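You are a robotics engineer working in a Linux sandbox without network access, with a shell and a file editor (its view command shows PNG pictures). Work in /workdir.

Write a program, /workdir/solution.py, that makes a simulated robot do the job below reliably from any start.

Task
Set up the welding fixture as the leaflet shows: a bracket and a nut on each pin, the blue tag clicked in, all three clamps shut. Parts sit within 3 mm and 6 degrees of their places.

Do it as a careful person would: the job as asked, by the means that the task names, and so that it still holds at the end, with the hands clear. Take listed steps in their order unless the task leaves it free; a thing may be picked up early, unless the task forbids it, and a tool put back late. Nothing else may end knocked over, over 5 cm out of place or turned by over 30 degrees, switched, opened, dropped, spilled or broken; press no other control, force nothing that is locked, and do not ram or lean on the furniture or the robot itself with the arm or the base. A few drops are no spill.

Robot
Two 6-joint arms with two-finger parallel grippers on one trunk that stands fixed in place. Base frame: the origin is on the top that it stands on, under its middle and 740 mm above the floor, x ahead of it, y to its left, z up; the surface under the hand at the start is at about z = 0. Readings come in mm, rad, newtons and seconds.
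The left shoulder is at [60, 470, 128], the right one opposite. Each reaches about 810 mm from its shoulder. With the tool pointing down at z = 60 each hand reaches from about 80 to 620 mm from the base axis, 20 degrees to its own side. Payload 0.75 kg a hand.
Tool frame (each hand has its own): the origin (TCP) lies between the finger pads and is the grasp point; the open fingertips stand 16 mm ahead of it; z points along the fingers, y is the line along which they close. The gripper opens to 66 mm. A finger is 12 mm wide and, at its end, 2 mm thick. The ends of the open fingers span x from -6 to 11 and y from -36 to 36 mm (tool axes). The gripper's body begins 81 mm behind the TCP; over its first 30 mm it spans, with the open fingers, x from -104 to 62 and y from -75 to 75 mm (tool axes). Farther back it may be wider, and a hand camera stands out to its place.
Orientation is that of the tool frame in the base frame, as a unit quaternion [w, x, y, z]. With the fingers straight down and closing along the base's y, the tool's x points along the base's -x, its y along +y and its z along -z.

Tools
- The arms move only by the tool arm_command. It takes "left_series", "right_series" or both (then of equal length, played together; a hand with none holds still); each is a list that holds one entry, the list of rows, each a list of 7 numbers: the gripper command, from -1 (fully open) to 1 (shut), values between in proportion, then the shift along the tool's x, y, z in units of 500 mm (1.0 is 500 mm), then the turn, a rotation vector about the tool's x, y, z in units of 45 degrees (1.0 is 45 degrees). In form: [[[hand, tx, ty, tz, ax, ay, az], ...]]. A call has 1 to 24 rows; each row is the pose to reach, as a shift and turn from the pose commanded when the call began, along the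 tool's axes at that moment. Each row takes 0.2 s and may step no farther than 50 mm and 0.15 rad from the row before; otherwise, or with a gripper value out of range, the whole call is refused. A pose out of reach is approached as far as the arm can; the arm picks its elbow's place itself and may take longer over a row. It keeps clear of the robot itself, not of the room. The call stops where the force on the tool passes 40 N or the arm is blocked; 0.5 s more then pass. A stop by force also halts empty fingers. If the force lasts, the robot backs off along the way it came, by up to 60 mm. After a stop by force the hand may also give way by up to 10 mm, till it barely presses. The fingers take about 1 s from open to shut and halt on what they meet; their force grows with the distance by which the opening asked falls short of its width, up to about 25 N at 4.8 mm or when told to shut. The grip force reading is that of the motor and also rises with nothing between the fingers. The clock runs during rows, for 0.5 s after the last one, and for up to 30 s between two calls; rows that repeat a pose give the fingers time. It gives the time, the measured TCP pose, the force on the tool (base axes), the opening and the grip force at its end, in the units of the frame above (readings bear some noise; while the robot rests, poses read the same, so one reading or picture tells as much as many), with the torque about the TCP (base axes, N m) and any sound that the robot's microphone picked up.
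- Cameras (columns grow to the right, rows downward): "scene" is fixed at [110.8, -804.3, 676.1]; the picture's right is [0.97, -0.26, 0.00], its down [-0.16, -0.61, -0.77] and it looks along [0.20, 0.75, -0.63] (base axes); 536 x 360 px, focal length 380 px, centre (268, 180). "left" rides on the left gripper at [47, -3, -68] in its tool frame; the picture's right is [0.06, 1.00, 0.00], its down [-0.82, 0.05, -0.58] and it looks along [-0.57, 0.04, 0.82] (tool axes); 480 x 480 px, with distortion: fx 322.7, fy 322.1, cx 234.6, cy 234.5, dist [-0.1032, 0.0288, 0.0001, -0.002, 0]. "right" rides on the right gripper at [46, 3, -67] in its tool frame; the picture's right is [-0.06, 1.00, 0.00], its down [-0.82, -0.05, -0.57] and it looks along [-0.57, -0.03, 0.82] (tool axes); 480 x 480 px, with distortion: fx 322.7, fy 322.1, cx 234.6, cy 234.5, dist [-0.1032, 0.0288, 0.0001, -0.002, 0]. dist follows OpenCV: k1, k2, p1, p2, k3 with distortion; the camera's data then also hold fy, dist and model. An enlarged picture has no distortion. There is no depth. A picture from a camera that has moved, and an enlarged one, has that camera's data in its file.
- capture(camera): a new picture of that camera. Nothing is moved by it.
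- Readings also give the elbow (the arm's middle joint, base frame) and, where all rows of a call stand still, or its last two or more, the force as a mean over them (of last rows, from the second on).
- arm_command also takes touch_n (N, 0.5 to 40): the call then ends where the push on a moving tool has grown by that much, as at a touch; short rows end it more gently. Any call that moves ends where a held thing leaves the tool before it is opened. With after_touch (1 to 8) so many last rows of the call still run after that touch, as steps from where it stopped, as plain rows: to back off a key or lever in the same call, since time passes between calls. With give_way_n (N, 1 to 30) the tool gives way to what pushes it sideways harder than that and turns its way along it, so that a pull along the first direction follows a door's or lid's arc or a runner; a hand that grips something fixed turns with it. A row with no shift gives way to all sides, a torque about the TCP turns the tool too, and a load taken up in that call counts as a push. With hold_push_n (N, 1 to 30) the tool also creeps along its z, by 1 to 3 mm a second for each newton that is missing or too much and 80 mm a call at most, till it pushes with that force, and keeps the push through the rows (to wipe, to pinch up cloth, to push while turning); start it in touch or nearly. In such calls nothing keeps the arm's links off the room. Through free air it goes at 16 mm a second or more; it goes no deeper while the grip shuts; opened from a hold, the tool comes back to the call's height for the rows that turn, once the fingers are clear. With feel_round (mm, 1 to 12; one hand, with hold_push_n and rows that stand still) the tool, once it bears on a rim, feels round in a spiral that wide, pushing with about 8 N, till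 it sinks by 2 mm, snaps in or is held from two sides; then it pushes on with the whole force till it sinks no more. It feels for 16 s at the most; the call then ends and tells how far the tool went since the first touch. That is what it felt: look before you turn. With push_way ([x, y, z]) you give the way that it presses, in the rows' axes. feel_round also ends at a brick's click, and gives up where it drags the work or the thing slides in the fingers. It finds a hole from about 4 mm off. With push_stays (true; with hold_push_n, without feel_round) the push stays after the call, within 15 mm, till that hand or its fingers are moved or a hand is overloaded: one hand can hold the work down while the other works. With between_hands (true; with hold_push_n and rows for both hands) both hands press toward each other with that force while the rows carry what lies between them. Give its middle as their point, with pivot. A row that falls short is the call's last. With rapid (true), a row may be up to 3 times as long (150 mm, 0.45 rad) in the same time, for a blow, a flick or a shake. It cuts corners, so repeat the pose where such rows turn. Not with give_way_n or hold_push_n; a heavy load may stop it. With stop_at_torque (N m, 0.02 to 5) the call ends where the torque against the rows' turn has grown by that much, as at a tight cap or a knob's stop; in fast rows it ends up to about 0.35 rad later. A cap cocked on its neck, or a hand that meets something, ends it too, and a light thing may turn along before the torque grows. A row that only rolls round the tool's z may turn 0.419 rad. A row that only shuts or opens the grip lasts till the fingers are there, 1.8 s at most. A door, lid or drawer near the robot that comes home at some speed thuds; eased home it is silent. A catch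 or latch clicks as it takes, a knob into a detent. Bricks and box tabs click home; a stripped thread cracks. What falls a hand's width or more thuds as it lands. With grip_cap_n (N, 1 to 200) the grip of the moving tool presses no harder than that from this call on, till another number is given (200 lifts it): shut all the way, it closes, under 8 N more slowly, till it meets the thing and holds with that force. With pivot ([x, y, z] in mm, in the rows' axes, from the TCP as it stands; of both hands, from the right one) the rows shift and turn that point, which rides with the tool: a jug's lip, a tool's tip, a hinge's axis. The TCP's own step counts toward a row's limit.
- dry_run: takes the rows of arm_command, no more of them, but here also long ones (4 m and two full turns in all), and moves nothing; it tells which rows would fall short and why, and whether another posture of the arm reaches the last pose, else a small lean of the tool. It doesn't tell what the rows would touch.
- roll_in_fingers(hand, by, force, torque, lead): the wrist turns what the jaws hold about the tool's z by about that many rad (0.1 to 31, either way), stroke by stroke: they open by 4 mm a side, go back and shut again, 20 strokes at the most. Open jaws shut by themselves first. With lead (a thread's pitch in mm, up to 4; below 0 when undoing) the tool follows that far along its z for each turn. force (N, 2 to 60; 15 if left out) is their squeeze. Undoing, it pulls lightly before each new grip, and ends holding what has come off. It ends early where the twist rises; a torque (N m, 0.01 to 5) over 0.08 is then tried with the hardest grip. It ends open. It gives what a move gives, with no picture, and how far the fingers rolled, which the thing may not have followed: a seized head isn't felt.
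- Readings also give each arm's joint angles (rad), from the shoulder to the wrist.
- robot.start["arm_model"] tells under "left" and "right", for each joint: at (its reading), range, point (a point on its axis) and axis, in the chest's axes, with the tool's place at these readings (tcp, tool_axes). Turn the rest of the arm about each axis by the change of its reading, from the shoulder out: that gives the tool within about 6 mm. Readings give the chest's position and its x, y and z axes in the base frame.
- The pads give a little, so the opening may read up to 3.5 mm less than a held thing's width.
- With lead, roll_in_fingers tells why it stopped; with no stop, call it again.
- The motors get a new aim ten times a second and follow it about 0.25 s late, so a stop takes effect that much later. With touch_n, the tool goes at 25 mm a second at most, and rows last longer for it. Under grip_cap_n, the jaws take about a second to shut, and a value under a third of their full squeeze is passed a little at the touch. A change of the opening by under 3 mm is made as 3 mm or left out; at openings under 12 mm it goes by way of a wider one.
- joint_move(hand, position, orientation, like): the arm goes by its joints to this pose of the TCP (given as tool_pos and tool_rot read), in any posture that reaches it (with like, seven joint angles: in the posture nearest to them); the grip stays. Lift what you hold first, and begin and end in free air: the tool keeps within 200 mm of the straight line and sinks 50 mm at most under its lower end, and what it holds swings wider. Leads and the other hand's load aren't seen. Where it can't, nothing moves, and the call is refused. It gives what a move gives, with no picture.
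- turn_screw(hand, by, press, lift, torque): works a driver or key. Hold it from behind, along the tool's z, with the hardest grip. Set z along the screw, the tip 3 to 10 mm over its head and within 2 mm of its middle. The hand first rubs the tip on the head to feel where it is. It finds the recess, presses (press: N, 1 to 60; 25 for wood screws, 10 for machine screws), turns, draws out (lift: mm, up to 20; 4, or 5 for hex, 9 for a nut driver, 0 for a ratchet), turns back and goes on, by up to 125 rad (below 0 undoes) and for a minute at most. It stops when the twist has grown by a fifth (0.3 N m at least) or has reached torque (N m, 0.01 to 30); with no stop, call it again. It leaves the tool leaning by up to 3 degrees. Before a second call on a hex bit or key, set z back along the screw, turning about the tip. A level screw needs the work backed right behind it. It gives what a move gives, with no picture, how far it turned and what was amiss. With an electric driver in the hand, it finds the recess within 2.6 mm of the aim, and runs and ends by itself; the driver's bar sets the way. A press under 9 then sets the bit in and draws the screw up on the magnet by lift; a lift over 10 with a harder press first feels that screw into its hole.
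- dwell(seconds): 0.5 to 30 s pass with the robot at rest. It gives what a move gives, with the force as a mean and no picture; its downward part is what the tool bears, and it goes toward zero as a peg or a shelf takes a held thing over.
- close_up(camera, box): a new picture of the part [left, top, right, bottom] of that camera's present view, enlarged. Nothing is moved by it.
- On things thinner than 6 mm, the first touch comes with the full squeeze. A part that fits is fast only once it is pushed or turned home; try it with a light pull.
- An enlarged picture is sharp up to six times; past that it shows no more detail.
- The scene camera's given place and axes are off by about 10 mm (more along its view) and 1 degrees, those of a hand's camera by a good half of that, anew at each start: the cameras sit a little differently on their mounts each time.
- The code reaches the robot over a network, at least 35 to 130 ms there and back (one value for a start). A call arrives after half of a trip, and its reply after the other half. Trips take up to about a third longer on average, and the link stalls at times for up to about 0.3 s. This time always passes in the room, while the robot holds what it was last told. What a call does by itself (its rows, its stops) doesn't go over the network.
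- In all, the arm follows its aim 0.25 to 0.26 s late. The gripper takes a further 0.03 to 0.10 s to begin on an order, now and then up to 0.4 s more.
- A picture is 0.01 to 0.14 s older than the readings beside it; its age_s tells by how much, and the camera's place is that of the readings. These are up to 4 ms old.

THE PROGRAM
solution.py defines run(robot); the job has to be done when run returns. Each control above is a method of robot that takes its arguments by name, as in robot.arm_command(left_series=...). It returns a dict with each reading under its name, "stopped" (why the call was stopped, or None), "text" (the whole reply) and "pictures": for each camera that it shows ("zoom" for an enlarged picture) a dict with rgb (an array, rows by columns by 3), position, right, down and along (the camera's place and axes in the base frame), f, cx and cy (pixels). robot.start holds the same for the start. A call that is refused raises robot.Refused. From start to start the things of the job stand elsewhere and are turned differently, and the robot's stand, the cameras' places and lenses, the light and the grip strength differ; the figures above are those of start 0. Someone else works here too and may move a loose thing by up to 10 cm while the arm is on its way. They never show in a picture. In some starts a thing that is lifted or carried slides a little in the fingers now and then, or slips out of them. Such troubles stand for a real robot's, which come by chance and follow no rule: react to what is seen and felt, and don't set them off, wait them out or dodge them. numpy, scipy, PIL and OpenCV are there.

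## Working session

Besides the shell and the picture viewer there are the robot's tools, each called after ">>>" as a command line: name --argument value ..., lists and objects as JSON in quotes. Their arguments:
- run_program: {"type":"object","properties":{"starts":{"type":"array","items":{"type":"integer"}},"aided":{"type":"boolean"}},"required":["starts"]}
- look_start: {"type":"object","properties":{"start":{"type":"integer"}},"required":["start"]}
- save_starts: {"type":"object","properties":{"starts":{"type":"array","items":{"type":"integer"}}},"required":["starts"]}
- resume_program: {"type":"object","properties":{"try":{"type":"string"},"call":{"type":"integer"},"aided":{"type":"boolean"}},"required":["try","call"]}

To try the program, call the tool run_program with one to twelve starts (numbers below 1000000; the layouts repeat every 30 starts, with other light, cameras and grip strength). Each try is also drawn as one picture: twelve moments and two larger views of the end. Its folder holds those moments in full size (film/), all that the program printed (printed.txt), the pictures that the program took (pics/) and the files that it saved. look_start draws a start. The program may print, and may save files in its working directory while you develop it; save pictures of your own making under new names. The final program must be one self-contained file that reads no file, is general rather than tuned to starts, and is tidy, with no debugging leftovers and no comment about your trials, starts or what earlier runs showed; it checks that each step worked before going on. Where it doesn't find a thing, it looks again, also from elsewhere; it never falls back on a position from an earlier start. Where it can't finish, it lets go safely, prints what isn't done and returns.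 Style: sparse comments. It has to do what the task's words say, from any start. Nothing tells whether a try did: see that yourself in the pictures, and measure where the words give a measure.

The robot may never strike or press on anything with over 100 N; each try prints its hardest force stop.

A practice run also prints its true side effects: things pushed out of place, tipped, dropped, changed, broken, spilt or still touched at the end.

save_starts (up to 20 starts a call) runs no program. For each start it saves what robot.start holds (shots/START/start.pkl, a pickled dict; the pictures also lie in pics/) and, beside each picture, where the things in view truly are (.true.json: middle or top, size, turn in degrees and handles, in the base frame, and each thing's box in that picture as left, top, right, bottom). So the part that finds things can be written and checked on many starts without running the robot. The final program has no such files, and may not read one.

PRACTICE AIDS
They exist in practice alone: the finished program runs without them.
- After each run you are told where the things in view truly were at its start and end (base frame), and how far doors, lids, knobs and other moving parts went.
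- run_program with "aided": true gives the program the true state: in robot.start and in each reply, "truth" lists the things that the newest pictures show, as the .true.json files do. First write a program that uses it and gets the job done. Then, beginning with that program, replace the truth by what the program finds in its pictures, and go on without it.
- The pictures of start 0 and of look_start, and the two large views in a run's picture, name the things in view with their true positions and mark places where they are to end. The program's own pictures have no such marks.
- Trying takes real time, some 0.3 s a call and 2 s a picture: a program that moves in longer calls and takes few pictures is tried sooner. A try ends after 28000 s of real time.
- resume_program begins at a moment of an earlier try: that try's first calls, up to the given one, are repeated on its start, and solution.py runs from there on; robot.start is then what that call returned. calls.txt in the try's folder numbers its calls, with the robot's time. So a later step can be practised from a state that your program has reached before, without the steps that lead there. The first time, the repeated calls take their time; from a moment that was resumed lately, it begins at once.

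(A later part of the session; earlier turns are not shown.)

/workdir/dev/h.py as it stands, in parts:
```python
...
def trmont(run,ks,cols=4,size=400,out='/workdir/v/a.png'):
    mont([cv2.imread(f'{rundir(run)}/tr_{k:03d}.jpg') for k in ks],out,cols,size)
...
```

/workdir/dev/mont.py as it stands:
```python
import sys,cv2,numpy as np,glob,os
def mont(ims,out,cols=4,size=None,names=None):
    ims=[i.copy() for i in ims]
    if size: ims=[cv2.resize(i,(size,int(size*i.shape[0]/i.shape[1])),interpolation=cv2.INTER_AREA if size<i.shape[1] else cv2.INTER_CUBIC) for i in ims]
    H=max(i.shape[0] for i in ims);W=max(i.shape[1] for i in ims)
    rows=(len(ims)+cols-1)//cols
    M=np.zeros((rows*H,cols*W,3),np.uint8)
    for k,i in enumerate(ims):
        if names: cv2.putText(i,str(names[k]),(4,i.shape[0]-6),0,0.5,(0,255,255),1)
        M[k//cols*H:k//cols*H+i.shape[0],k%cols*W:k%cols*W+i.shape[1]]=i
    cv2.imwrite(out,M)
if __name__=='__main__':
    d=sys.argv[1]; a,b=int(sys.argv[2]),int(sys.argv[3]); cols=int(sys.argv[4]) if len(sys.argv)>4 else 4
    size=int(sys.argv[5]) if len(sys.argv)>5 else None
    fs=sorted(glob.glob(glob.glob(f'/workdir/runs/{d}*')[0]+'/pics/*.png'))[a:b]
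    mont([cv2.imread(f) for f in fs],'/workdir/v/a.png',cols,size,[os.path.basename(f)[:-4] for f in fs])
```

```bash
cd /workdir/src; cat c_vision.py
```

```text
# ---------------------------------------------------------------- seeing

def camera_pose(picture):
    u, _, v = np.linalg.svd(np.array([picture["right"], picture["down"], picture["along"]]).T)
    pose = shift(*picture["position"])
    pose[:3, :3] = u @ v
    return pose


class Fit:
    """An edge fit: the pose, its information, how many edge points were in sight and the share that matched."""

    def __init__(self, pose, information=None, count=0, share=0.0):
        self.pose, self.information, self.count, self.share = pose, information, count, share


class View:
    """An undistorted picture of a hand's camera."""

    def __init__(self, picture, arm):
        self.arm, self.q, self.tool = arm, arm.q, arm.tool
        self.camera = self.tool @ arm.mount
        self.eye = self.camera[:3, 3]
        self.width = max(arm.width, arm.load.width + 2 if arm.load else 0)
        self.fingers = [Thing(shape, self.tool @ shift(y=side * self.width / 2)) for side, shape in FINGERS.items()]
        self.focal = np.array([picture["f"], picture.get("fy", picture["f"])])
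        self.middle = np.array([picture["cx"], picture["cy"]])
        self.size = np.array(picture["rgb"].shape[1::-1])
        lens = np.r_[np.c_[np.diag(self.focal), self.middle], [[0, 0, 1]]]
        maps = cv2.initUndistortRectifyMap(lens, np.array(picture.get("dist", np.zeros(5)), float), None, lens,
                                           tuple(self.size), cv2.CV_32FC1)
        self.rgb = cv2.remap(picture["rgb"], *maps, cv2.INTER_CUBIC, borderMode=cv2.BORDER_REPLICATE)

    def blurred(self, sigma):
        return cv2.GaussianBlur(self.rgb.astype(np.float32), (0, 0), sigma)

    def project(self, pose, points):
        local = apply(inv(self.camera) @ pose, points)
        return local[..., :2] / np.maximum(local[..., 2:], 1) * self.focal + self.middle

    def on_level(self, pixels, z):
        flat = (np.asarray(pixels) - self.middle) / self.focal
        rays = np.c_[flat, np.ones(len(flat))] @ self.camera[:3, :3].T
        return self.eye + rays * ((z - self.eye[2]) / np.minimum(rays[:, 2], -0.05))[:, None]

    def in_sight(self, points, others):
        pixels = self.project(np.eye(4), points)
        seen = ((pixels > 4) & (pixels < self.size - 5)).all(1)
        for other in self.fingers + list(others):
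            seen[seen] = ~other.hides(points[seen], self.eye, 0.7)
        return seen

    def edges(self, shape, pose, others):
        points, tangents = shape.edges(apply(inv(pose), self.eye))
        world = apply(pose, points)
        lifted = world + 1.2 * (self.eye - world) / norm(self.eye - world)[:, None]
        seen = self.in_sight(lifted, others) & ~Thing(shape, pose).hides(world, self.eye, -0.25)
        return points[seen], tangents[seen]

    def normals(self, pose, points, tangents):
        pixels = self.project(pose, points)
        along = self.project(pose, points + 0.1 * tangents) - pixels
        return pixels, along[:, ::-1] * (-1, 1) / (norm(along)[:, None] + 1e-9)

    def scale(self, shape, pose):
        """Pixels per mm at the thing."""
        return self.focal[0] / norm(apply(pose, shape.centre) - self.eye)

    def scan(self, shape, pose, others, reach, turn=0.0, axes=np.eye(4)):
        """Best match of the edges on a grid of turns about z and shifts across it, in a frame fixed to the shape."""
        points, tangents = self.edges(shape, pose, others)
        if len(points) < 8:
            return pose
        points, tangents = (column[::len(column) // 160 + 1] for column in (points, tangents))
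        scale = self.scale(shape, pose)
        step = max(1 / scale, reach / 16, 0.3)
        image = self.blurred(step * scale)
        gradient = [cv2.Sobel(image, -1, dx, 1 - dx) * step * scale / 8 for dx in (1, 0)]
        steps = np.arange(-round(reach / step), round(reach / step) + 1) * step
        shifts = np.array(list(itertools.product(steps, steps))) @ axes[:3, :2].T
        turns = min(12, math.ceil(turn * shape.radius / step / 2))
        best = (-1, pose)
        for angle in np.linspace(-turn, turn, 2 * turns + 1) if turns else [0]:
            turned = pose @ axes @ rz(angle) @ inv(axes)
            normals = self.normals(turned, points, tangents)[1].astype(np.float32)
            pixels = self.project(turned, points + shifts[:, None]).astype(np.float32)
            across = norm(sum(cv2.remap(g, pixels, None, cv2.INTER_LINEAR) * normals[:, i, None]
                              for i, g in enumerate(gradient)))
            scores = (across / (across + 8)).mean(1) * (1 - 0.1 * (norm(shifts) / reach) ** 2)
            scores *= 1 - 0.1 * (angle / (turn or 1)) ** 2
            if scores.max() > best[0]:
                best = (scores.max(), turned @ shift(*shifts[scores.argmax()]))
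        return best[1]

    def fit(self, shape, pose, others, spread, reach=2.0, start=None, axes=np.eye(4)):
        """Draws the shape's edges onto the picture's; spread tells how far it may shift and turn in the axes."""
        prior, lever = pose, np.kron(np.eye(2), axes[:3, :3].T)
        lever[:3, 3:] = axes[:3, :3].T @ np.cross(axes[:3, 3], np.eye(3))
        stiffness = lever.T @ np.diag(1 / np.array(spread, float) ** 2) @ lever
        image, scale = self.blurred(0.7), self.scale(shape, pose)
        tolerance = max(0.8, shape.slack * scale)
        pose = pose if start is None else start
        for span in np.geomspace(max(4, reach * scale), 2 * tolerance, 6):
            points, tangents = self.edges(shape, pose, others)
            if len(points) < 8:
                return Fit(pose)
            pixels, normals = self.normals(pose, points, tangents)
            offsets, found = nearest_edges(image, pixels, normals, span)
            targets = pixels + normals * offsets[:, None]
            doubt = tolerance ** 2 * max(1, len(points) / 30)
            for _ in range(3):
                relative = inv(self.camera) @ pose
                local = apply(relative, points)
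                misses = ((self.project(pose, points) - targets) * normals).sum(1)
                pull = normals * self.focal / local[:, 2:]
                pull = np.c_[pull, -(pull * local[:, :2]).sum(1) / local[:, 2]] @ relative[:3, :3]
                slopes = np.c_[pull, np.cross(points, pull)]
                weights = found / (1 + (3 * misses / span) ** 2)
                information = slopes.T @ (slopes * weights[:, None])
                error = slopes.T @ (weights * misses) + doubt * stiffness @ to_vector(inv(prior) @ pose)
                pose = pose @ from_vector(-np.linalg.solve(information + doubt * stiffness, error))
        return Fit(pose, information, len(points), float((found & (abs(misses) < tolerance)).mean()))

    def measure(self, shape, pose, others, spread, reach, turn=0.0, axes=np.eye(4)):
        """Scans, then fits; from near and from farther, since a strong edge may draw a faint one off."""
        start = self.scan(shape, pose, others, reach, turn, axes)
        return max((self.fit(shape, pose, others, spread, span, start, axes) for span in (0.7, 2)), key=lambda fit: fit.share)

    def colours(self):
        """Masks of what is not the table's teal, by the colour names of the parts."""
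        r, g, b = cv2.split(self.blurred(1.0))
        teal = (g - r) / (g + r + 12)
        table = (teal > 0.1) & (teal < 0.45) & (b < 1.45 * g) & (g > 30)
        level, light = (np.median(teal[table]), np.median(g[table])) if table.sum() > 2000 else (0.25, 80)
        plain = teal < 0.45 * level
        return {"any": plain, "white": plain & (g > light) & (r < 1.5 * b),
                "blue": (b > 1.45 * g + 4) & (b > 1.8 * r),
                "copper": (r > 1.7 * b + 6) & (r > 1.25 * g) & (g > 1.15 * b) | (r > 235) & (r > 1.3 * b), "glare": r > 235,
                "red": (r > 2.3 * g) & (r > 2 * b) & (r > 50) & (g < 1.3 * b)}

    def open_table(self, others, level=0.0):
        """Mask of the pixels whose sight reaches the level past the fingers and the given things."""
        u, v = np.meshgrid(np.arange(0, self.size[0], 4) + 1.5, np.arange(0, self.size[1], 4) + 1.5)
        points = self.on_level(np.c_[u.ravel(), v.ravel()], level + 1)
        seen = norm(points - self.eye) < 2.2 * (self.eye[2] - level)
        for other in self.fingers + list(others):
            seen[seen] = ~other.hides(points[seen], self.eye, 2.0 if other in self.fingers else 3.0)
        return cv2.resize(seen.reshape(u.shape).astype(np.uint8), tuple(self.size), interpolation=cv2.INTER_NEAREST) > 0

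    def outline(self, shape, pose, size, corner=0.0, zoom=1.0):
        mask = np.zeros((size, size), np.uint8)
        for piece in shape.pieces:
            pixels = np.clip((self.project(pose, piece) - corner) * zoom, -2000, 2000)
            cv2.fillConvexPoly(mask, cv2.convexHull(np.round(pixels * 8).astype(np.int32)), 1, shift=3)
        return mask

    def evidence(self, kind, seen):
        """For each pixel, how well it suits the inside and the surroundings of a thing of this kind."""
        own, other = self.colours[kind.colour], self.colours["any"]
        inside = np.select([own, other], [1, 0.3], -1)
        outside = 1 - 2 * (own if kind.colour in ("blue", "copper") else other)
        return np.float32(inside * seen), np.float32(outside * seen)

    def detect(self, kinds, others, level=0.0):
        """Score, kind and pose of each thing that rests on the level."""
        seen, found = self.open_table(others, level), []
        scale, claimed = self.focal[0] / (self.eye[2] - level), np.zeros(seen.shape, np.uint8)
        for colour in ("blue", "copper", "any"):
            group = [kind for kind in kinds if kind.colour.replace("white", "any") == colour]
            for _ in range(8 if group else 0):
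                size = max(3, round(0.5 * scale * min(kind.width for kind in group)))
                dense = cv2.blur(np.float32(self.colours[colour] & seen & (claimed == 0)), (size, size))
                if dense.max() < 0.7:
                    break
                blobs = cv2.connectedComponents(np.uint8(dense > dense.max() - 0.1))[1]
                blob = blobs == blobs.flat[dense.argmax()]
                pixels = np.argwhere(blob)[:, ::-1]
                seed = pixels[norm(pixels - pixels.mean(0)).argmin()]
                score, kind, pose = max((self.explain(kind, rest, seed, level, seen)
                                         for kind in group for rest in kind.rests), key=lambda entry: entry[0])
                if score > 0.3:
                    found.append((score, kind, pose))
                    blob = self.outline(kind.shape, pose, len(seen))
                    cv2.circle(blob, seed.tolist(), size, 1, -1)
                claimed |= cv2.dilate(np.uint8(blob), np.ones((size + 2, size + 2)))
        return found

    def explain(self, kind, rest, pixel, level, seen):
        """The best match of a kind, lying in the given way, with the blob at the pixel."""
        evidence, centre = self.evidence(kind, seen), apply(rest, kind.shape.centre)
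        upright = rest[2, 2] > 0.9
        period = kind.period if upright else 2 * math.pi
        at = self.on_level([pixel], level + centre[2])[0]
        pose = shift(*at - centre) @ rest
        for turns, slack in ((np.arange(0, period + 0.01, 0.2), 0.7 * kind.shape.radius),
                             (np.linspace(-0.15, 0.15, 7) if period else [0], 6)):
            at = apply(pose, kind.shape.centre)
            score, pose = self.match(kind.shape, [shift(*at) @ rz(a) @ shift(*-at) @ pose for a in turns], evidence, slack)
        body = self.outline(kind.shape, pose, len(seen))
        rim = 2 * math.ceil(7 * self.focal[0] / norm(self.eye - at)) + 1
        share = seen[cv2.dilate(body, np.ones((rim, rim))) > 0].sum() / max(cv2.dilate(body, np.ones((rim, rim))).sum(), 1)
        return score / (0.4 + 0.6 * share) - 0.02 * (not upright), kind, pose

    def match(self, shape, poses, evidence, slack):
        """The pose, shifted by up to slack, whose outline is filled with the colour and has none around it."""
        centre = apply(poses[0], shape.centre)
        middle = self.project(np.eye(4), centre)
        scale = self.focal[0] / max(apply(inv(self.camera), centre)[2], 40)
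        zoom = min(1.0, 36 / (shape.radius * scale))
        half, slide, rim = (math.ceil(length * scale * zoom) for length in (1.35 * shape.radius + 8, slack, 7))
        cut = np.c_[np.eye(2) * zoom, half + slide - middle * zoom]
        images = [cv2.warpAffine(image, cut, (2 * (half + slide) + 1,) * 2) for image in evidence]
        best = (-9, poses[0])
        for pose in poses:
            body = self.outline(shape, pose, 2 * half + 1, middle - half / zoom, zoom)
            around = cv2.dilate(body, cv2.getStructuringElement(cv2.MORPH_ELLIPSE, (2 * rim + 1,) * 2)) - body
            scores = sum(cv2.matchTemplate(image, np.float32(mask), cv2.TM_CCORR) / max(int(mask.sum()), 1)
                         for image, mask in zip(images, (body, around))) / 2
            _, score, _, place = cv2.minMaxLoc(scores)
            if score > best[0]:
                pixel = middle + (np.array(place) - slide) / zoom
                best = (score, shift(*self.on_level([pixel], centre[2])[0] - centre) @ pose)
        return best

    def locate(self, thing, others, reach, turn=0.12):
        """Fits a thing that rests near its pose."""
        shape, axes = thing.shape, shift(*thing.shape.centre) @ rotation(thing.pose).T
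        turn *= bool(thing.kind.period) or thing.lying
        return self.measure(shape, thing.pose, others, (5, 5, 1, 0.003, 0.003, turn + 1e-4), reach, turn, axes)

    def recognise(self, kind, point, level, others, reach):
        """The best fit of a part that rests on the level near the point, whichever way it lies and is turned."""
        fits = []
        for rest in kind.rests:
            period = kind.period if rest[2, 2] > 0.9 else 2 * math.pi / len(kind.flips)
            for turn in np.arange(0, period + 0.01, 0.8):
                pose = shift(*point[:2], level) @ rz(turn) @ shift(*-apply(rest, kind.shape.centre)[:2]) @ rest
                pose = self.locate(Thing(kind.shape, pose, kind), others, reach, 0.4).pose
                pose = shift(z=level - apply(pose, kind.cloud)[:, 2].min()) @ pose
                fits.append(self.locate(Thing(kind.shape, pose, kind), others, 6))
        return max([Fit(pose)] + [fit for fit in fits if fit.count > 55], key=lambda fit: fit.share)

    def proud(self, thing, others):
        """How far a thing's highest corner stands above where it would be if the thing rested at its pose."""
        shape, axes = thing.shape, shift(*thing.shape.centre) @ rotation(thing.pose).T
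        fits = [self.fit(shape, thing.pose, others, (2, 2, 3, 0.07, 0.07, 0.03), reach, axes=axes) for reach in (1, 2.5, 5)]
        return apply(max(fits, key=lambda fit: fit.share).pose - thing.pose, shape.box)[:, 2].max()

    def filled(self, kind, pose, others):
        """The share of a thing's surface in sight that has its colour."""
        points = apply(pose, kind.shape.centre + 0.85 * (kind.cloud - kind.shape.centre))
        lifted = points + 4 * (self.eye - points) / norm(self.eye - points)[:, None]
        u, v = np.round(self.project(np.eye(4), points[self.in_sight(lifted, others)])).astype(int).T
        return (self.colours[kind.colour] | self.colours["glare"])[v, u].sum() / max(len(u), 5)


def nearest_edges(image, pixels, normals, reach):
    """Offset along each normal to the strongest near edge, and whether there is one."""
    steps = np.arange(-reach - 1, reach + 1.01, 0.5)
    across = pixels[:, None] + steps[:, None] * normals[:, None]
    along = (normals[:, ::-1] * (-1, 1))[:, None]
    profiles = sum(cv2.remap(image, (across + k * along).astype(np.float32), None, cv2.INTER_LINEAR,
                             borderMode=cv2.BORDER_REPLICATE) for k in (-1, 0, 1)) / 3
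    slopes = norm(np.gradient(profiles, steps, axis=1)) / math.sqrt(3)
    before, here, after = slopes[:, :-2], slopes[:, 1:-1], slopes[:, 2:]
    peaks = np.where((here >= before) & (here > after), here, 0)
    best = np.arange(len(pixels)), np.argmax(peaks * np.exp(-(steps[1:-1] / reach) ** 2), axis=1)
    bend = np.minimum(before[best] - 2 * here[best] + after[best], -1e-6)
    offsets = steps[1:-1][best[1]] + np.clip(0.25 * (before[best] - after[best]) / bend, -0.5, 0.5)
    return offsets, peaks[best] > 1.5 + 0.006 * profiles.mean((1, 2))


def find_plate(views):
    """Rough pose of the plate: a rectangle that is not table, with three red handles behind it."""
    cell = 4
    grid = np.stack(np.meshgrid(np.arange(-100, 750, cell), np.arange(-450, 450, cell), indexing="ij"), -1)
    solid, handles = np.zeros((2, *grid.shape[:2]), np.float32)
    for view in views:
        colours, seen = view.colours, view.open_table([])
        for image, z, total in ((colours["any"] * 2 - 1, TOP, solid), (colours["red"], PIVOT_Z, handles)):
            pixels = view.project(shift(z=z), np.dstack([grid, np.zeros(grid.shape[:2])])).astype(np.float32)
            total += cv2.remap((image * seen).astype(np.float32), pixels, None, cv2.INTER_LINEAR)
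    solid, handles = np.clip(solid, -1, 1), cv2.dilate(np.clip(handles, 0, 1), np.ones((5, 5)))
    window = np.stack(np.meshgrid(*[np.arange(-65, 66) * cell] * 2, indexing="ij"), -1)
    found = []
    for yaw in np.radians(np.arange(-40, 41, 2)):
        x, y = np.moveaxis(window @ rz(yaw)[:2, :2], -1, 0)
        out = np.maximum(abs(x - 35) - 120, abs(y) - 160)
        body = np.select([out < -30, out < 0, (out < 25) & (x < 150)], [0.4, 1, -1])
        grips = (abs(x - PIVOT_X - 50) < 28) & (abs((y + 50) % 100 - 50) < 8) & (abs(y) < 120)
        scores = sum(cv2.filter2D(image, -1, (weight * mask / abs(mask).sum()).astype(np.float32), borderType=0)
                     for image, mask, weight in ((solid, body, 1), (handles, grips, 0.3)))
        found.append((scores.max(), yaw, *grid.reshape(-1, 2)[scores.argmax()]))
    _, yaw, x, y = max(found)
    return shift(x, y) @ rz(yaw)


def find_leaflet(views, others):
    """Pose of the leaflet's wedge behind the plate: light inside its outline and not beyond it."""
    slope = np.array([191, 0, 263]) / 325
    up, across = np.arange(10, 200, 20), np.arange(-200, 201, 20)
    borders = [np.array([a * slope + (0, side * (210 + out), 2) for a in up for side in (-1, 1)]
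                        + [(0, y, 2) - out * slope * (1, 1, out < 0) for y in across]) for out in (-5, 5)]
    shifts = np.array(list(itertools.product(np.arange(170, 320, 4), np.arange(-180, 181, 5), [0])))
    lights = [cv2.blur(np.float32((view.colours["white"] * 2 - 1) * view.open_table(others)), (5, 5)) for view in views]
    found = []
    for yaw in np.radians(np.arange(-21, 21.1, 1.5)):
        scores = 0
        for (view, light), (border, sign) in itertools.product(zip(views, lights), zip(borders, (1, -1))):
            pixels = [view.project(np.eye(4), apply(rz(yaw), edge) + shifts[:, None]) for edge in (border, border * (1, 1, 0))]
            scores += sign * np.minimum(*(cv2.remap(light, np.float32(p), None, cv2.INTER_LINEAR) for p in pixels)).sum(1)
        found.append((scores.max(), yaw, *shifts[scores.argmax()]))
    _, yaw, x, y, _ = max(found)
    return shift(x, y) @ rz(yaw)
```

```bash
cd /workdir; awk '$1>=140 && $1<=275' runs/048_start63/trace.txt | grep -v ckpt | cut -c1-150; cat dev/h.py
```

```text
142 #11 search r ['tag']
146 #12 search r ['tag']
149 #13 search r []
152 stock 0.44 0.77
152 move tag right True 0.04 0
156 #14 take tag r [0.4 1.5 1.1 -0.0 0.0 0.0] 105 0.99 1.00 x3.2
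159 #15 take tag r [-0.2 0.2 0.5 -0.0 0.0 0.0] 104 1.00 1.00 x3.4
160   land [-0.8 0.1 1.6] [0.3 1.6 3.1]
161   land [-0.9 -0.5 -2.5] [-0.5 -3.3 1.6]
162   land [-0.4 1.1 0.3] [0.8 1.8 2.9]
163   grip tag [0.9 -0.7 0.3 -0.1 0.2 0.0] 22.7
167 #16 load tag r [0.7 -0.0 0.5 0.1 0.2 -0.1] 104 0.93 0.99 x2.7
167 #17 under  r [-0.1 0.7 0.0 -0.0 -0.0 0.0] 50 1.00 None x2.7
168   land [0.9 0.7 0.5] [0.7 2.5 3.4]
170 #18 load tag r [-0.1 0.0 -0.3 0.1 -0.0 0.0] 104 0.92 0.93 x2.9
170 #19 under  r [-0.2 0.2 0.0 -0.0 0.0 0.0] 40 1.00 None x2.9
170   over [1.1 0.3 16.2]
171   press 5 [0.0 0.0] [0.7 -0.3 -5.0] [1.2 2.3 2.9]
172   down [0.5 0.1 0.7] [1.4 3.7 9.4]
177 #20 take tag r [0.0 -0.6 0.9 -0.0 0.0 0.0] 72 0.99 0.96 x4.4
177   proud 1.3662485755604314
181   press 4 [0.1 0.0 -2.5] [2.1 6.7 11.3] []
182   press 7 [0.0 0.4 -2.5] [2.2 7.9 14.1] []
183   press 10 [0.0 0.4 -2.6] [2.8 7.2 15.9] []
184   press 13 [-0.1 -0.0 -3.4] [1.2 3.8 17.2] ['heard: snap']
185 move electrode right True 0.07 0
188 #21 take electrode r [0.0 0.0 0.0 -0.0 0.0 -0.0] 221 0.00 0.00 x2.8
188 #22 other electrode r [0.1 -0.4 -0.0 -0.0 0.0 -0.0] 221 0.00 0.00 x2.8
188 trouble: the electrode is not where it was
195 #23 search r ['electrode']
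198 #24 search r ['electrode']
201 #25 search r ['electrode']
204 #26 search r ['electrode']
207 #27 search r ['electrode']
210 #28 search r ['electrode']
214 #29 search r ['electrode']
218 #30 search l ['electrode']
222 #31 search r ['electrode']
225 #32 search r []
225 move electrode right True 0.07 0
228 #33 take electrode r [1.9 1.1 1.0 0.0 0.1 -0.0] 221 0.92 0.75 x2.8
231 #34 take electrode r [-0.1 -0.1 0.1 0.0 0.1 -0.0] 221 0.92 0.76 x3.0
232   land [0.5 0.6 -0.3] [0.8 0.4 4.1]
233   grip electrode [0.3 -0.7 -0.3 0.1 0.3 0.2] 29.3
238 #35 load electrode r [0.3 0.2 0.1 0.0 0.2 -0.0] 221 0.90 1.00 x2.3
238 #36 under  r [-0.4 0.8 0.0 -0.0 0.0 -0.0] 54 1.00 None x2.3
239   land [-0.4 0.5 -2.0] [1.4 1.7 1.6]
241 #37 load electrode r [-0.3 -0.0 -0.4 -0.0 0.3 0.1] 221 0.90 1.00 x2.5
241 #38 under  r [0.0 0.0 0.0 -0.0 -0.0 -0.0] 42 1.00 None x2.5
241   over [-0.5 0.3 14.6]
243   press 5 [0.0 0.0] [-0.3 -1.1 -4.7] [-1.1 -3.4 9.7]
244   down [-0.1 -1.4 1.7] [-3.3 -8.4 10.1]
245   down [0.6 0.1 0.4] [-2.1 -5.5 11.9]
252 #39 take electrode r [-5.3 -1.0 0.2 0.0 -0.0 -0.0] 179 0.47 0.97 x3.7
256 #40 take electrode r [-5.8 0.0 -0.1 0.0 -0.0 -0.0] 179 0.45 0.95 x1.0
260 #41 take electrode r [3.0 1.7 -0.3 -0.0 0.0 -0.0] 179 0.37 0.87 x1.0
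260 trouble: the electrode is not where it was
264 #42 search r ['electrode']
267 #43 search r ['electrode']
272 #44 top electrode r [0.0 0.0 0.0 0.0 0.0 0.0] 232 0.26 0.89 x2.6
274 #45 top electrode r [0.0 0.0 0.0 0.0 0.0 0.0] 228 0.15 0.05 x2.9
# development harness: logging, replay, overlays
import sys,pickle,glob,time,copy,os
sys.path.insert(0,'/workdir/dev')
import core
from core import *
from mont import mont
np.set_printoptions(precision=2,suppress=True,linewidth=200)
class Log:
    keep=0
    def __init__(s,robot): s.r=robot; s.log=[('start',{},robot.start)]; s.start=robot.start; s.Refused=robot.Refused; s.n=0; s.views=[]
    def __getattr__(s,n):
        if n.startswith('__'): raise AttributeError(n)
        def f(**k):
            s.n+=1
            r=getattr(s.r,n)(**k); s.log.append((n,k,{**r,'pictures':{}} if s.n>s.keep else r)); return r
        return f
    def __reduce__(s): return (type(None),())
    def save(s): pickle.dump(s.log,open('log.pkl','wb'))
class End(BaseException): pass
class Replay:
    class Refused(Exception): pass
    def __init__(s,run):
        s.log=pickle.load(open(rundir(run)+'/log.pkl','rb')); s.start=s.log[0][2]; s.n=0
    def __reduce__(s): return (type(None),())
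    def __getattr__(s,n):
        if n.startswith('__'): raise AttributeError(n)
        def f(**k):
            s.n+=1
            if s.n>=len(s.log): raise End()
            if s.log[s.n][0]!=n: print('replay diverged at',s.n,n,s.log[s.n][0]); raise End()
            return s.log[s.n][2]
        return f
def rundir(run): return glob.glob(f'/workdir/runs/{run}')[0] if '_' in run else glob.glob(f'/workdir/runs/{run}*')[0]
def draw(view,items,scale=1,gam=.7,crop=None,others=()):
    im=((view.rgb[...,::-1]/255.)**gam*255).astype(np.uint8);o=np.zeros(2)
    if crop is not None:
        c,h=crop;o=np.clip(np.round(c).astype(int)-h,0,480-2*h);im=im[o[1]:o[1]+2*h,o[0]:o[0]+2*h]
    im=cv2.resize(im,None,fx=scale,fy=scale,interpolation=cv2.INTER_CUBIC)
    for shape,pose,col in items:
        if not shape.lines: continue
        P,_=view.edges(shape,pose,others)
        for u in view.project(pose,P): cv2.circle(im,tuple(np.round(((u-o+.5)*scale-.5)*4).astype(int).tolist()),3,col,-1,cv2.LINE_AA,2)
    return im
def f2(v): return '['+' '.join(f'{x:.1f}' for x in v)+']'
DEG=np.array([1,1,1,57.3,57.3,57.3])
def refresh(j):
    for p in j.loose: p.kind=KINDS[p.kind.name];p.shape=p.kind.shape
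    for p in j.places: p.kind=KINDS[p.kind.name]
    j.plate.shape=PLATE
    for t in j.levers: t.shape=LEVER;t.pose[0,3]=PIVOT_X
    j.leaflet.shape=LEAFLET;j.mast.shape=MAST
    for t in j.feet: t.shape=ARM_FOOT
    for t,sh in zip(getattr(j,'walls',[]),WALLS): t.shape=sh
    return j
def ck(run,n): return refresh(pickle.load(open(rundir(run)+f'/ck_{n}.pkl','rb')))
class Dev:
    """tracing and checkpoints for a Job"""
    def __init__(s,robot,ckpt=None):
        s.R=Log(robot);s.k=0;s.base=0;s.out=open('trace.txt','w')
        if ckpt:
            s.job=pickle.load(open(glob.glob(f'/workdir/runs/{ckpt[0]}*/ck_{ckpt[1]}.pkl')[0],'rb'));s.base=ckpt[1]
            for a in s.job.arms:
                a.robot=s.R;a.berth=getattr(a,"berth",None)
                if not hasattr(a,'lens'): a.lens=pickle.load(open('/workdir/shots/6/start.pkl','rb'))['pictures'][a.side]
                if a.load: a.load.part.kind=KINDS[a.load.part.kind.name]
            refresh(s.job)
            for k,v in dict(mirages=[],blocked=0,shunned=set(),reviewed=False,errand=None,setbacks=0,clicked=True,presses=0,slots=[],last_seen=None).items(): s.job.__dict__.setdefault(k,v)
            if not hasattr(s.job.loose[0],'stock'):
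                for t in s.job.fixed+s.job.loose: t.stock=[]
                s.job.parts('holder')[0].stock=s.job.spare('pin')+s.job.spare('nut')
            for p in s.job.loose: p.kind=KINDS[p.kind.name];p.shape=p.kind.shape
            for p in s.job.places: p.kind=KINDS[p.kind.name]
        else: s.job=None
        Job.trace=lambda job,*a: (setattr(s,'job',job),s.trace(*a))
        core.print=s.note
    @property
    def n(s): return s.base+s.R.n
    def note(s,*a):
        print(s.n,*[f2(x) if isinstance(x,np.ndarray) else x for x in a],file=s.out,flush=True)
        if isinstance(a[0],str) and a[0].startswith(('trouble','Giving','Not done','The fix')): print(s.n,*a)
    def trace(s,tag,view=None,part=None,fit=None):
        if tag=='step': s.ckpt('step');return
        if tag=='over': s.job.berth=view;s.ckpt('over');return
        if tag=='search':
            s.k+=1;s.note(f'#{s.k}',tag,view.arm.side[0],[k.name for k in s.job.missing()])
            im=draw(view,[(t.shape,t.pose,(0,255,255)) for t in s.job.loose]);cv2.putText(im,f'{s.k} {tag}',(4,18),0,.6,(0,255,0),2)
            cv2.imwrite(f'tr_{s.k:03d}.jpg',im)
            pickle.dump((tag,view.rgb,view.camera,view.tool,view.focal,view.middle,view.width,None,None,None),open(f'tr_{s.k:03d}.pkl','wb'));return
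        s.k+=1;d=to_vector(inv(part.pose)@fit.pose)*DEG
        s.note(f'#{s.k}',tag,part.kind.name if part.kind else '',view.arm.side[0],f2(d),fit.count,f'{fit.share:.2f}',part.kind and f'{view.filled(part.kind,fit.pose,s.job.things(part)):.2f}',f'x{view.focal[0]/322:.1f}')
        im=draw(view,[(part.shape,fit.pose,(0,255,255))],others=s.job.things(part));cv2.putText(im,f'{s.k} {tag}',(4,18),0,.6,(0,255,0),2)
        cv2.imwrite(f'tr_{s.k:03d}.jpg',im)
        pickle.dump((tag,view.rgb,view.camera,view.tool,view.focal,view.middle,view.width,part.kind and part.kind.name,part.pose,fit.pose),open(f'tr_{s.k:03d}.pkl','wb'))
    def ckpt(s,why=''):
        pickle.dump(s.job,open(f'ck_{s.n}.pkl','wb'));s.note('ckpt',why)
def skipping():
    rec=Job.recover
    def recover(j,trouble):
        rec(j,trouble)
        if (j.setbacks>2 or 'not found' in str(trouble)) and j.errand and not any(a.load for a in j.arms):
            part,place=j.errand;core.print('trouble: SKIP',part.kind.name);j.errand=None;j.setbacks=0
            if part in j.loose: j.loose.remove(part);j.fixed.insert(3,part)
            for o in j.loose: o.stock=[p for p in o.stock if p is not part]
            COUNTS[part.kind.name]-=1;j.clicked|=part.kind.name=='tag'
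            j.places=[p for p in j.places if p is not place and p.on is not place and not (p.on and p.on.on is place)]
    Job.recover=recover
def go(robot,ckpt=None):
    D=Dev(robot,ckpt);j=D.job
    try:
        if ckpt:
            try:
                j.work()
            except Failed as e: print('giving up',e)
            j.withdraw();print([w for w,_ in j.undone()])
        else: core.run(D.R)
    finally: D.R.save()
def trmont(run,ks,cols=4,size=400,out='/workdir/v/a.png'):
    mont([cv2.imread(f'{rundir(run)}/tr_{k:03d}.jpg') for k in ks],out,cols,size)
def trview(run,k):
    tag,rgb,cam,tool,focal,middle,width,kind,p0,p1=pickle.load(open(f'{rundir(run)}/tr_{k:03d}.pkl','rb'))
    v=View.__new__(View);v.rgb,v.camera,v.tool,v.focal,v.middle,v.width=rgb,cam,tool,focal,middle,width;v.eye=cam[:3,3];v.size=np.array(rgb.shape[1::-1])
    v.fingers=[Thing(shape,tool@shift(y=side*width/2)) for side,shape in FINGERS.items()]
    return v,kind,p0,p1
def dropping(counts,seed,tilt=('tag','electrode')):
    """dev only: lets go of parts during the first lift"""
    rng=np.random.default_rng(seed);leave=Berth.leave;done=set()
    def f(b):
        a=b.arm
        if a.load and counts.get(a.load.part.kind.name,0)>0 and id(a.load.part) not in done:
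            name=a.load.part.kind.name;counts[name]-=1;done.add(id(a.load.part))
            h=min(rng.uniform(22,48),b.length);T=b.tool(h);a.slide(b.tool(min(h,b.bend)),T)
            if name in tilt:
                for s in (1,-1):
                    U=T@ry(s*0.7)
                    if U[2,2]<-0.45 and a.solve(U) is not None: a.slide(U);T=U;break
            v=np.r_[rng.normal(size=2)*1.5,3]
            w=a.width;a.opening=min(w+9,66);a.slide(shift(*v*3)@T,step=3,hold=3)
            a.grip(0);core.print('trouble: DROPPED',name,round(h))
            a.slide(b.tool(b.length))
            raise Failed('the held thing left the tool')
        leave(b)
    Berth.leave=f
```

```bash
cd /workdir/dev; python3 -c "
from h import *
trmont('048_start63',[35,37,38,39,40,41],3,440)"
```

```text
(no output)
```

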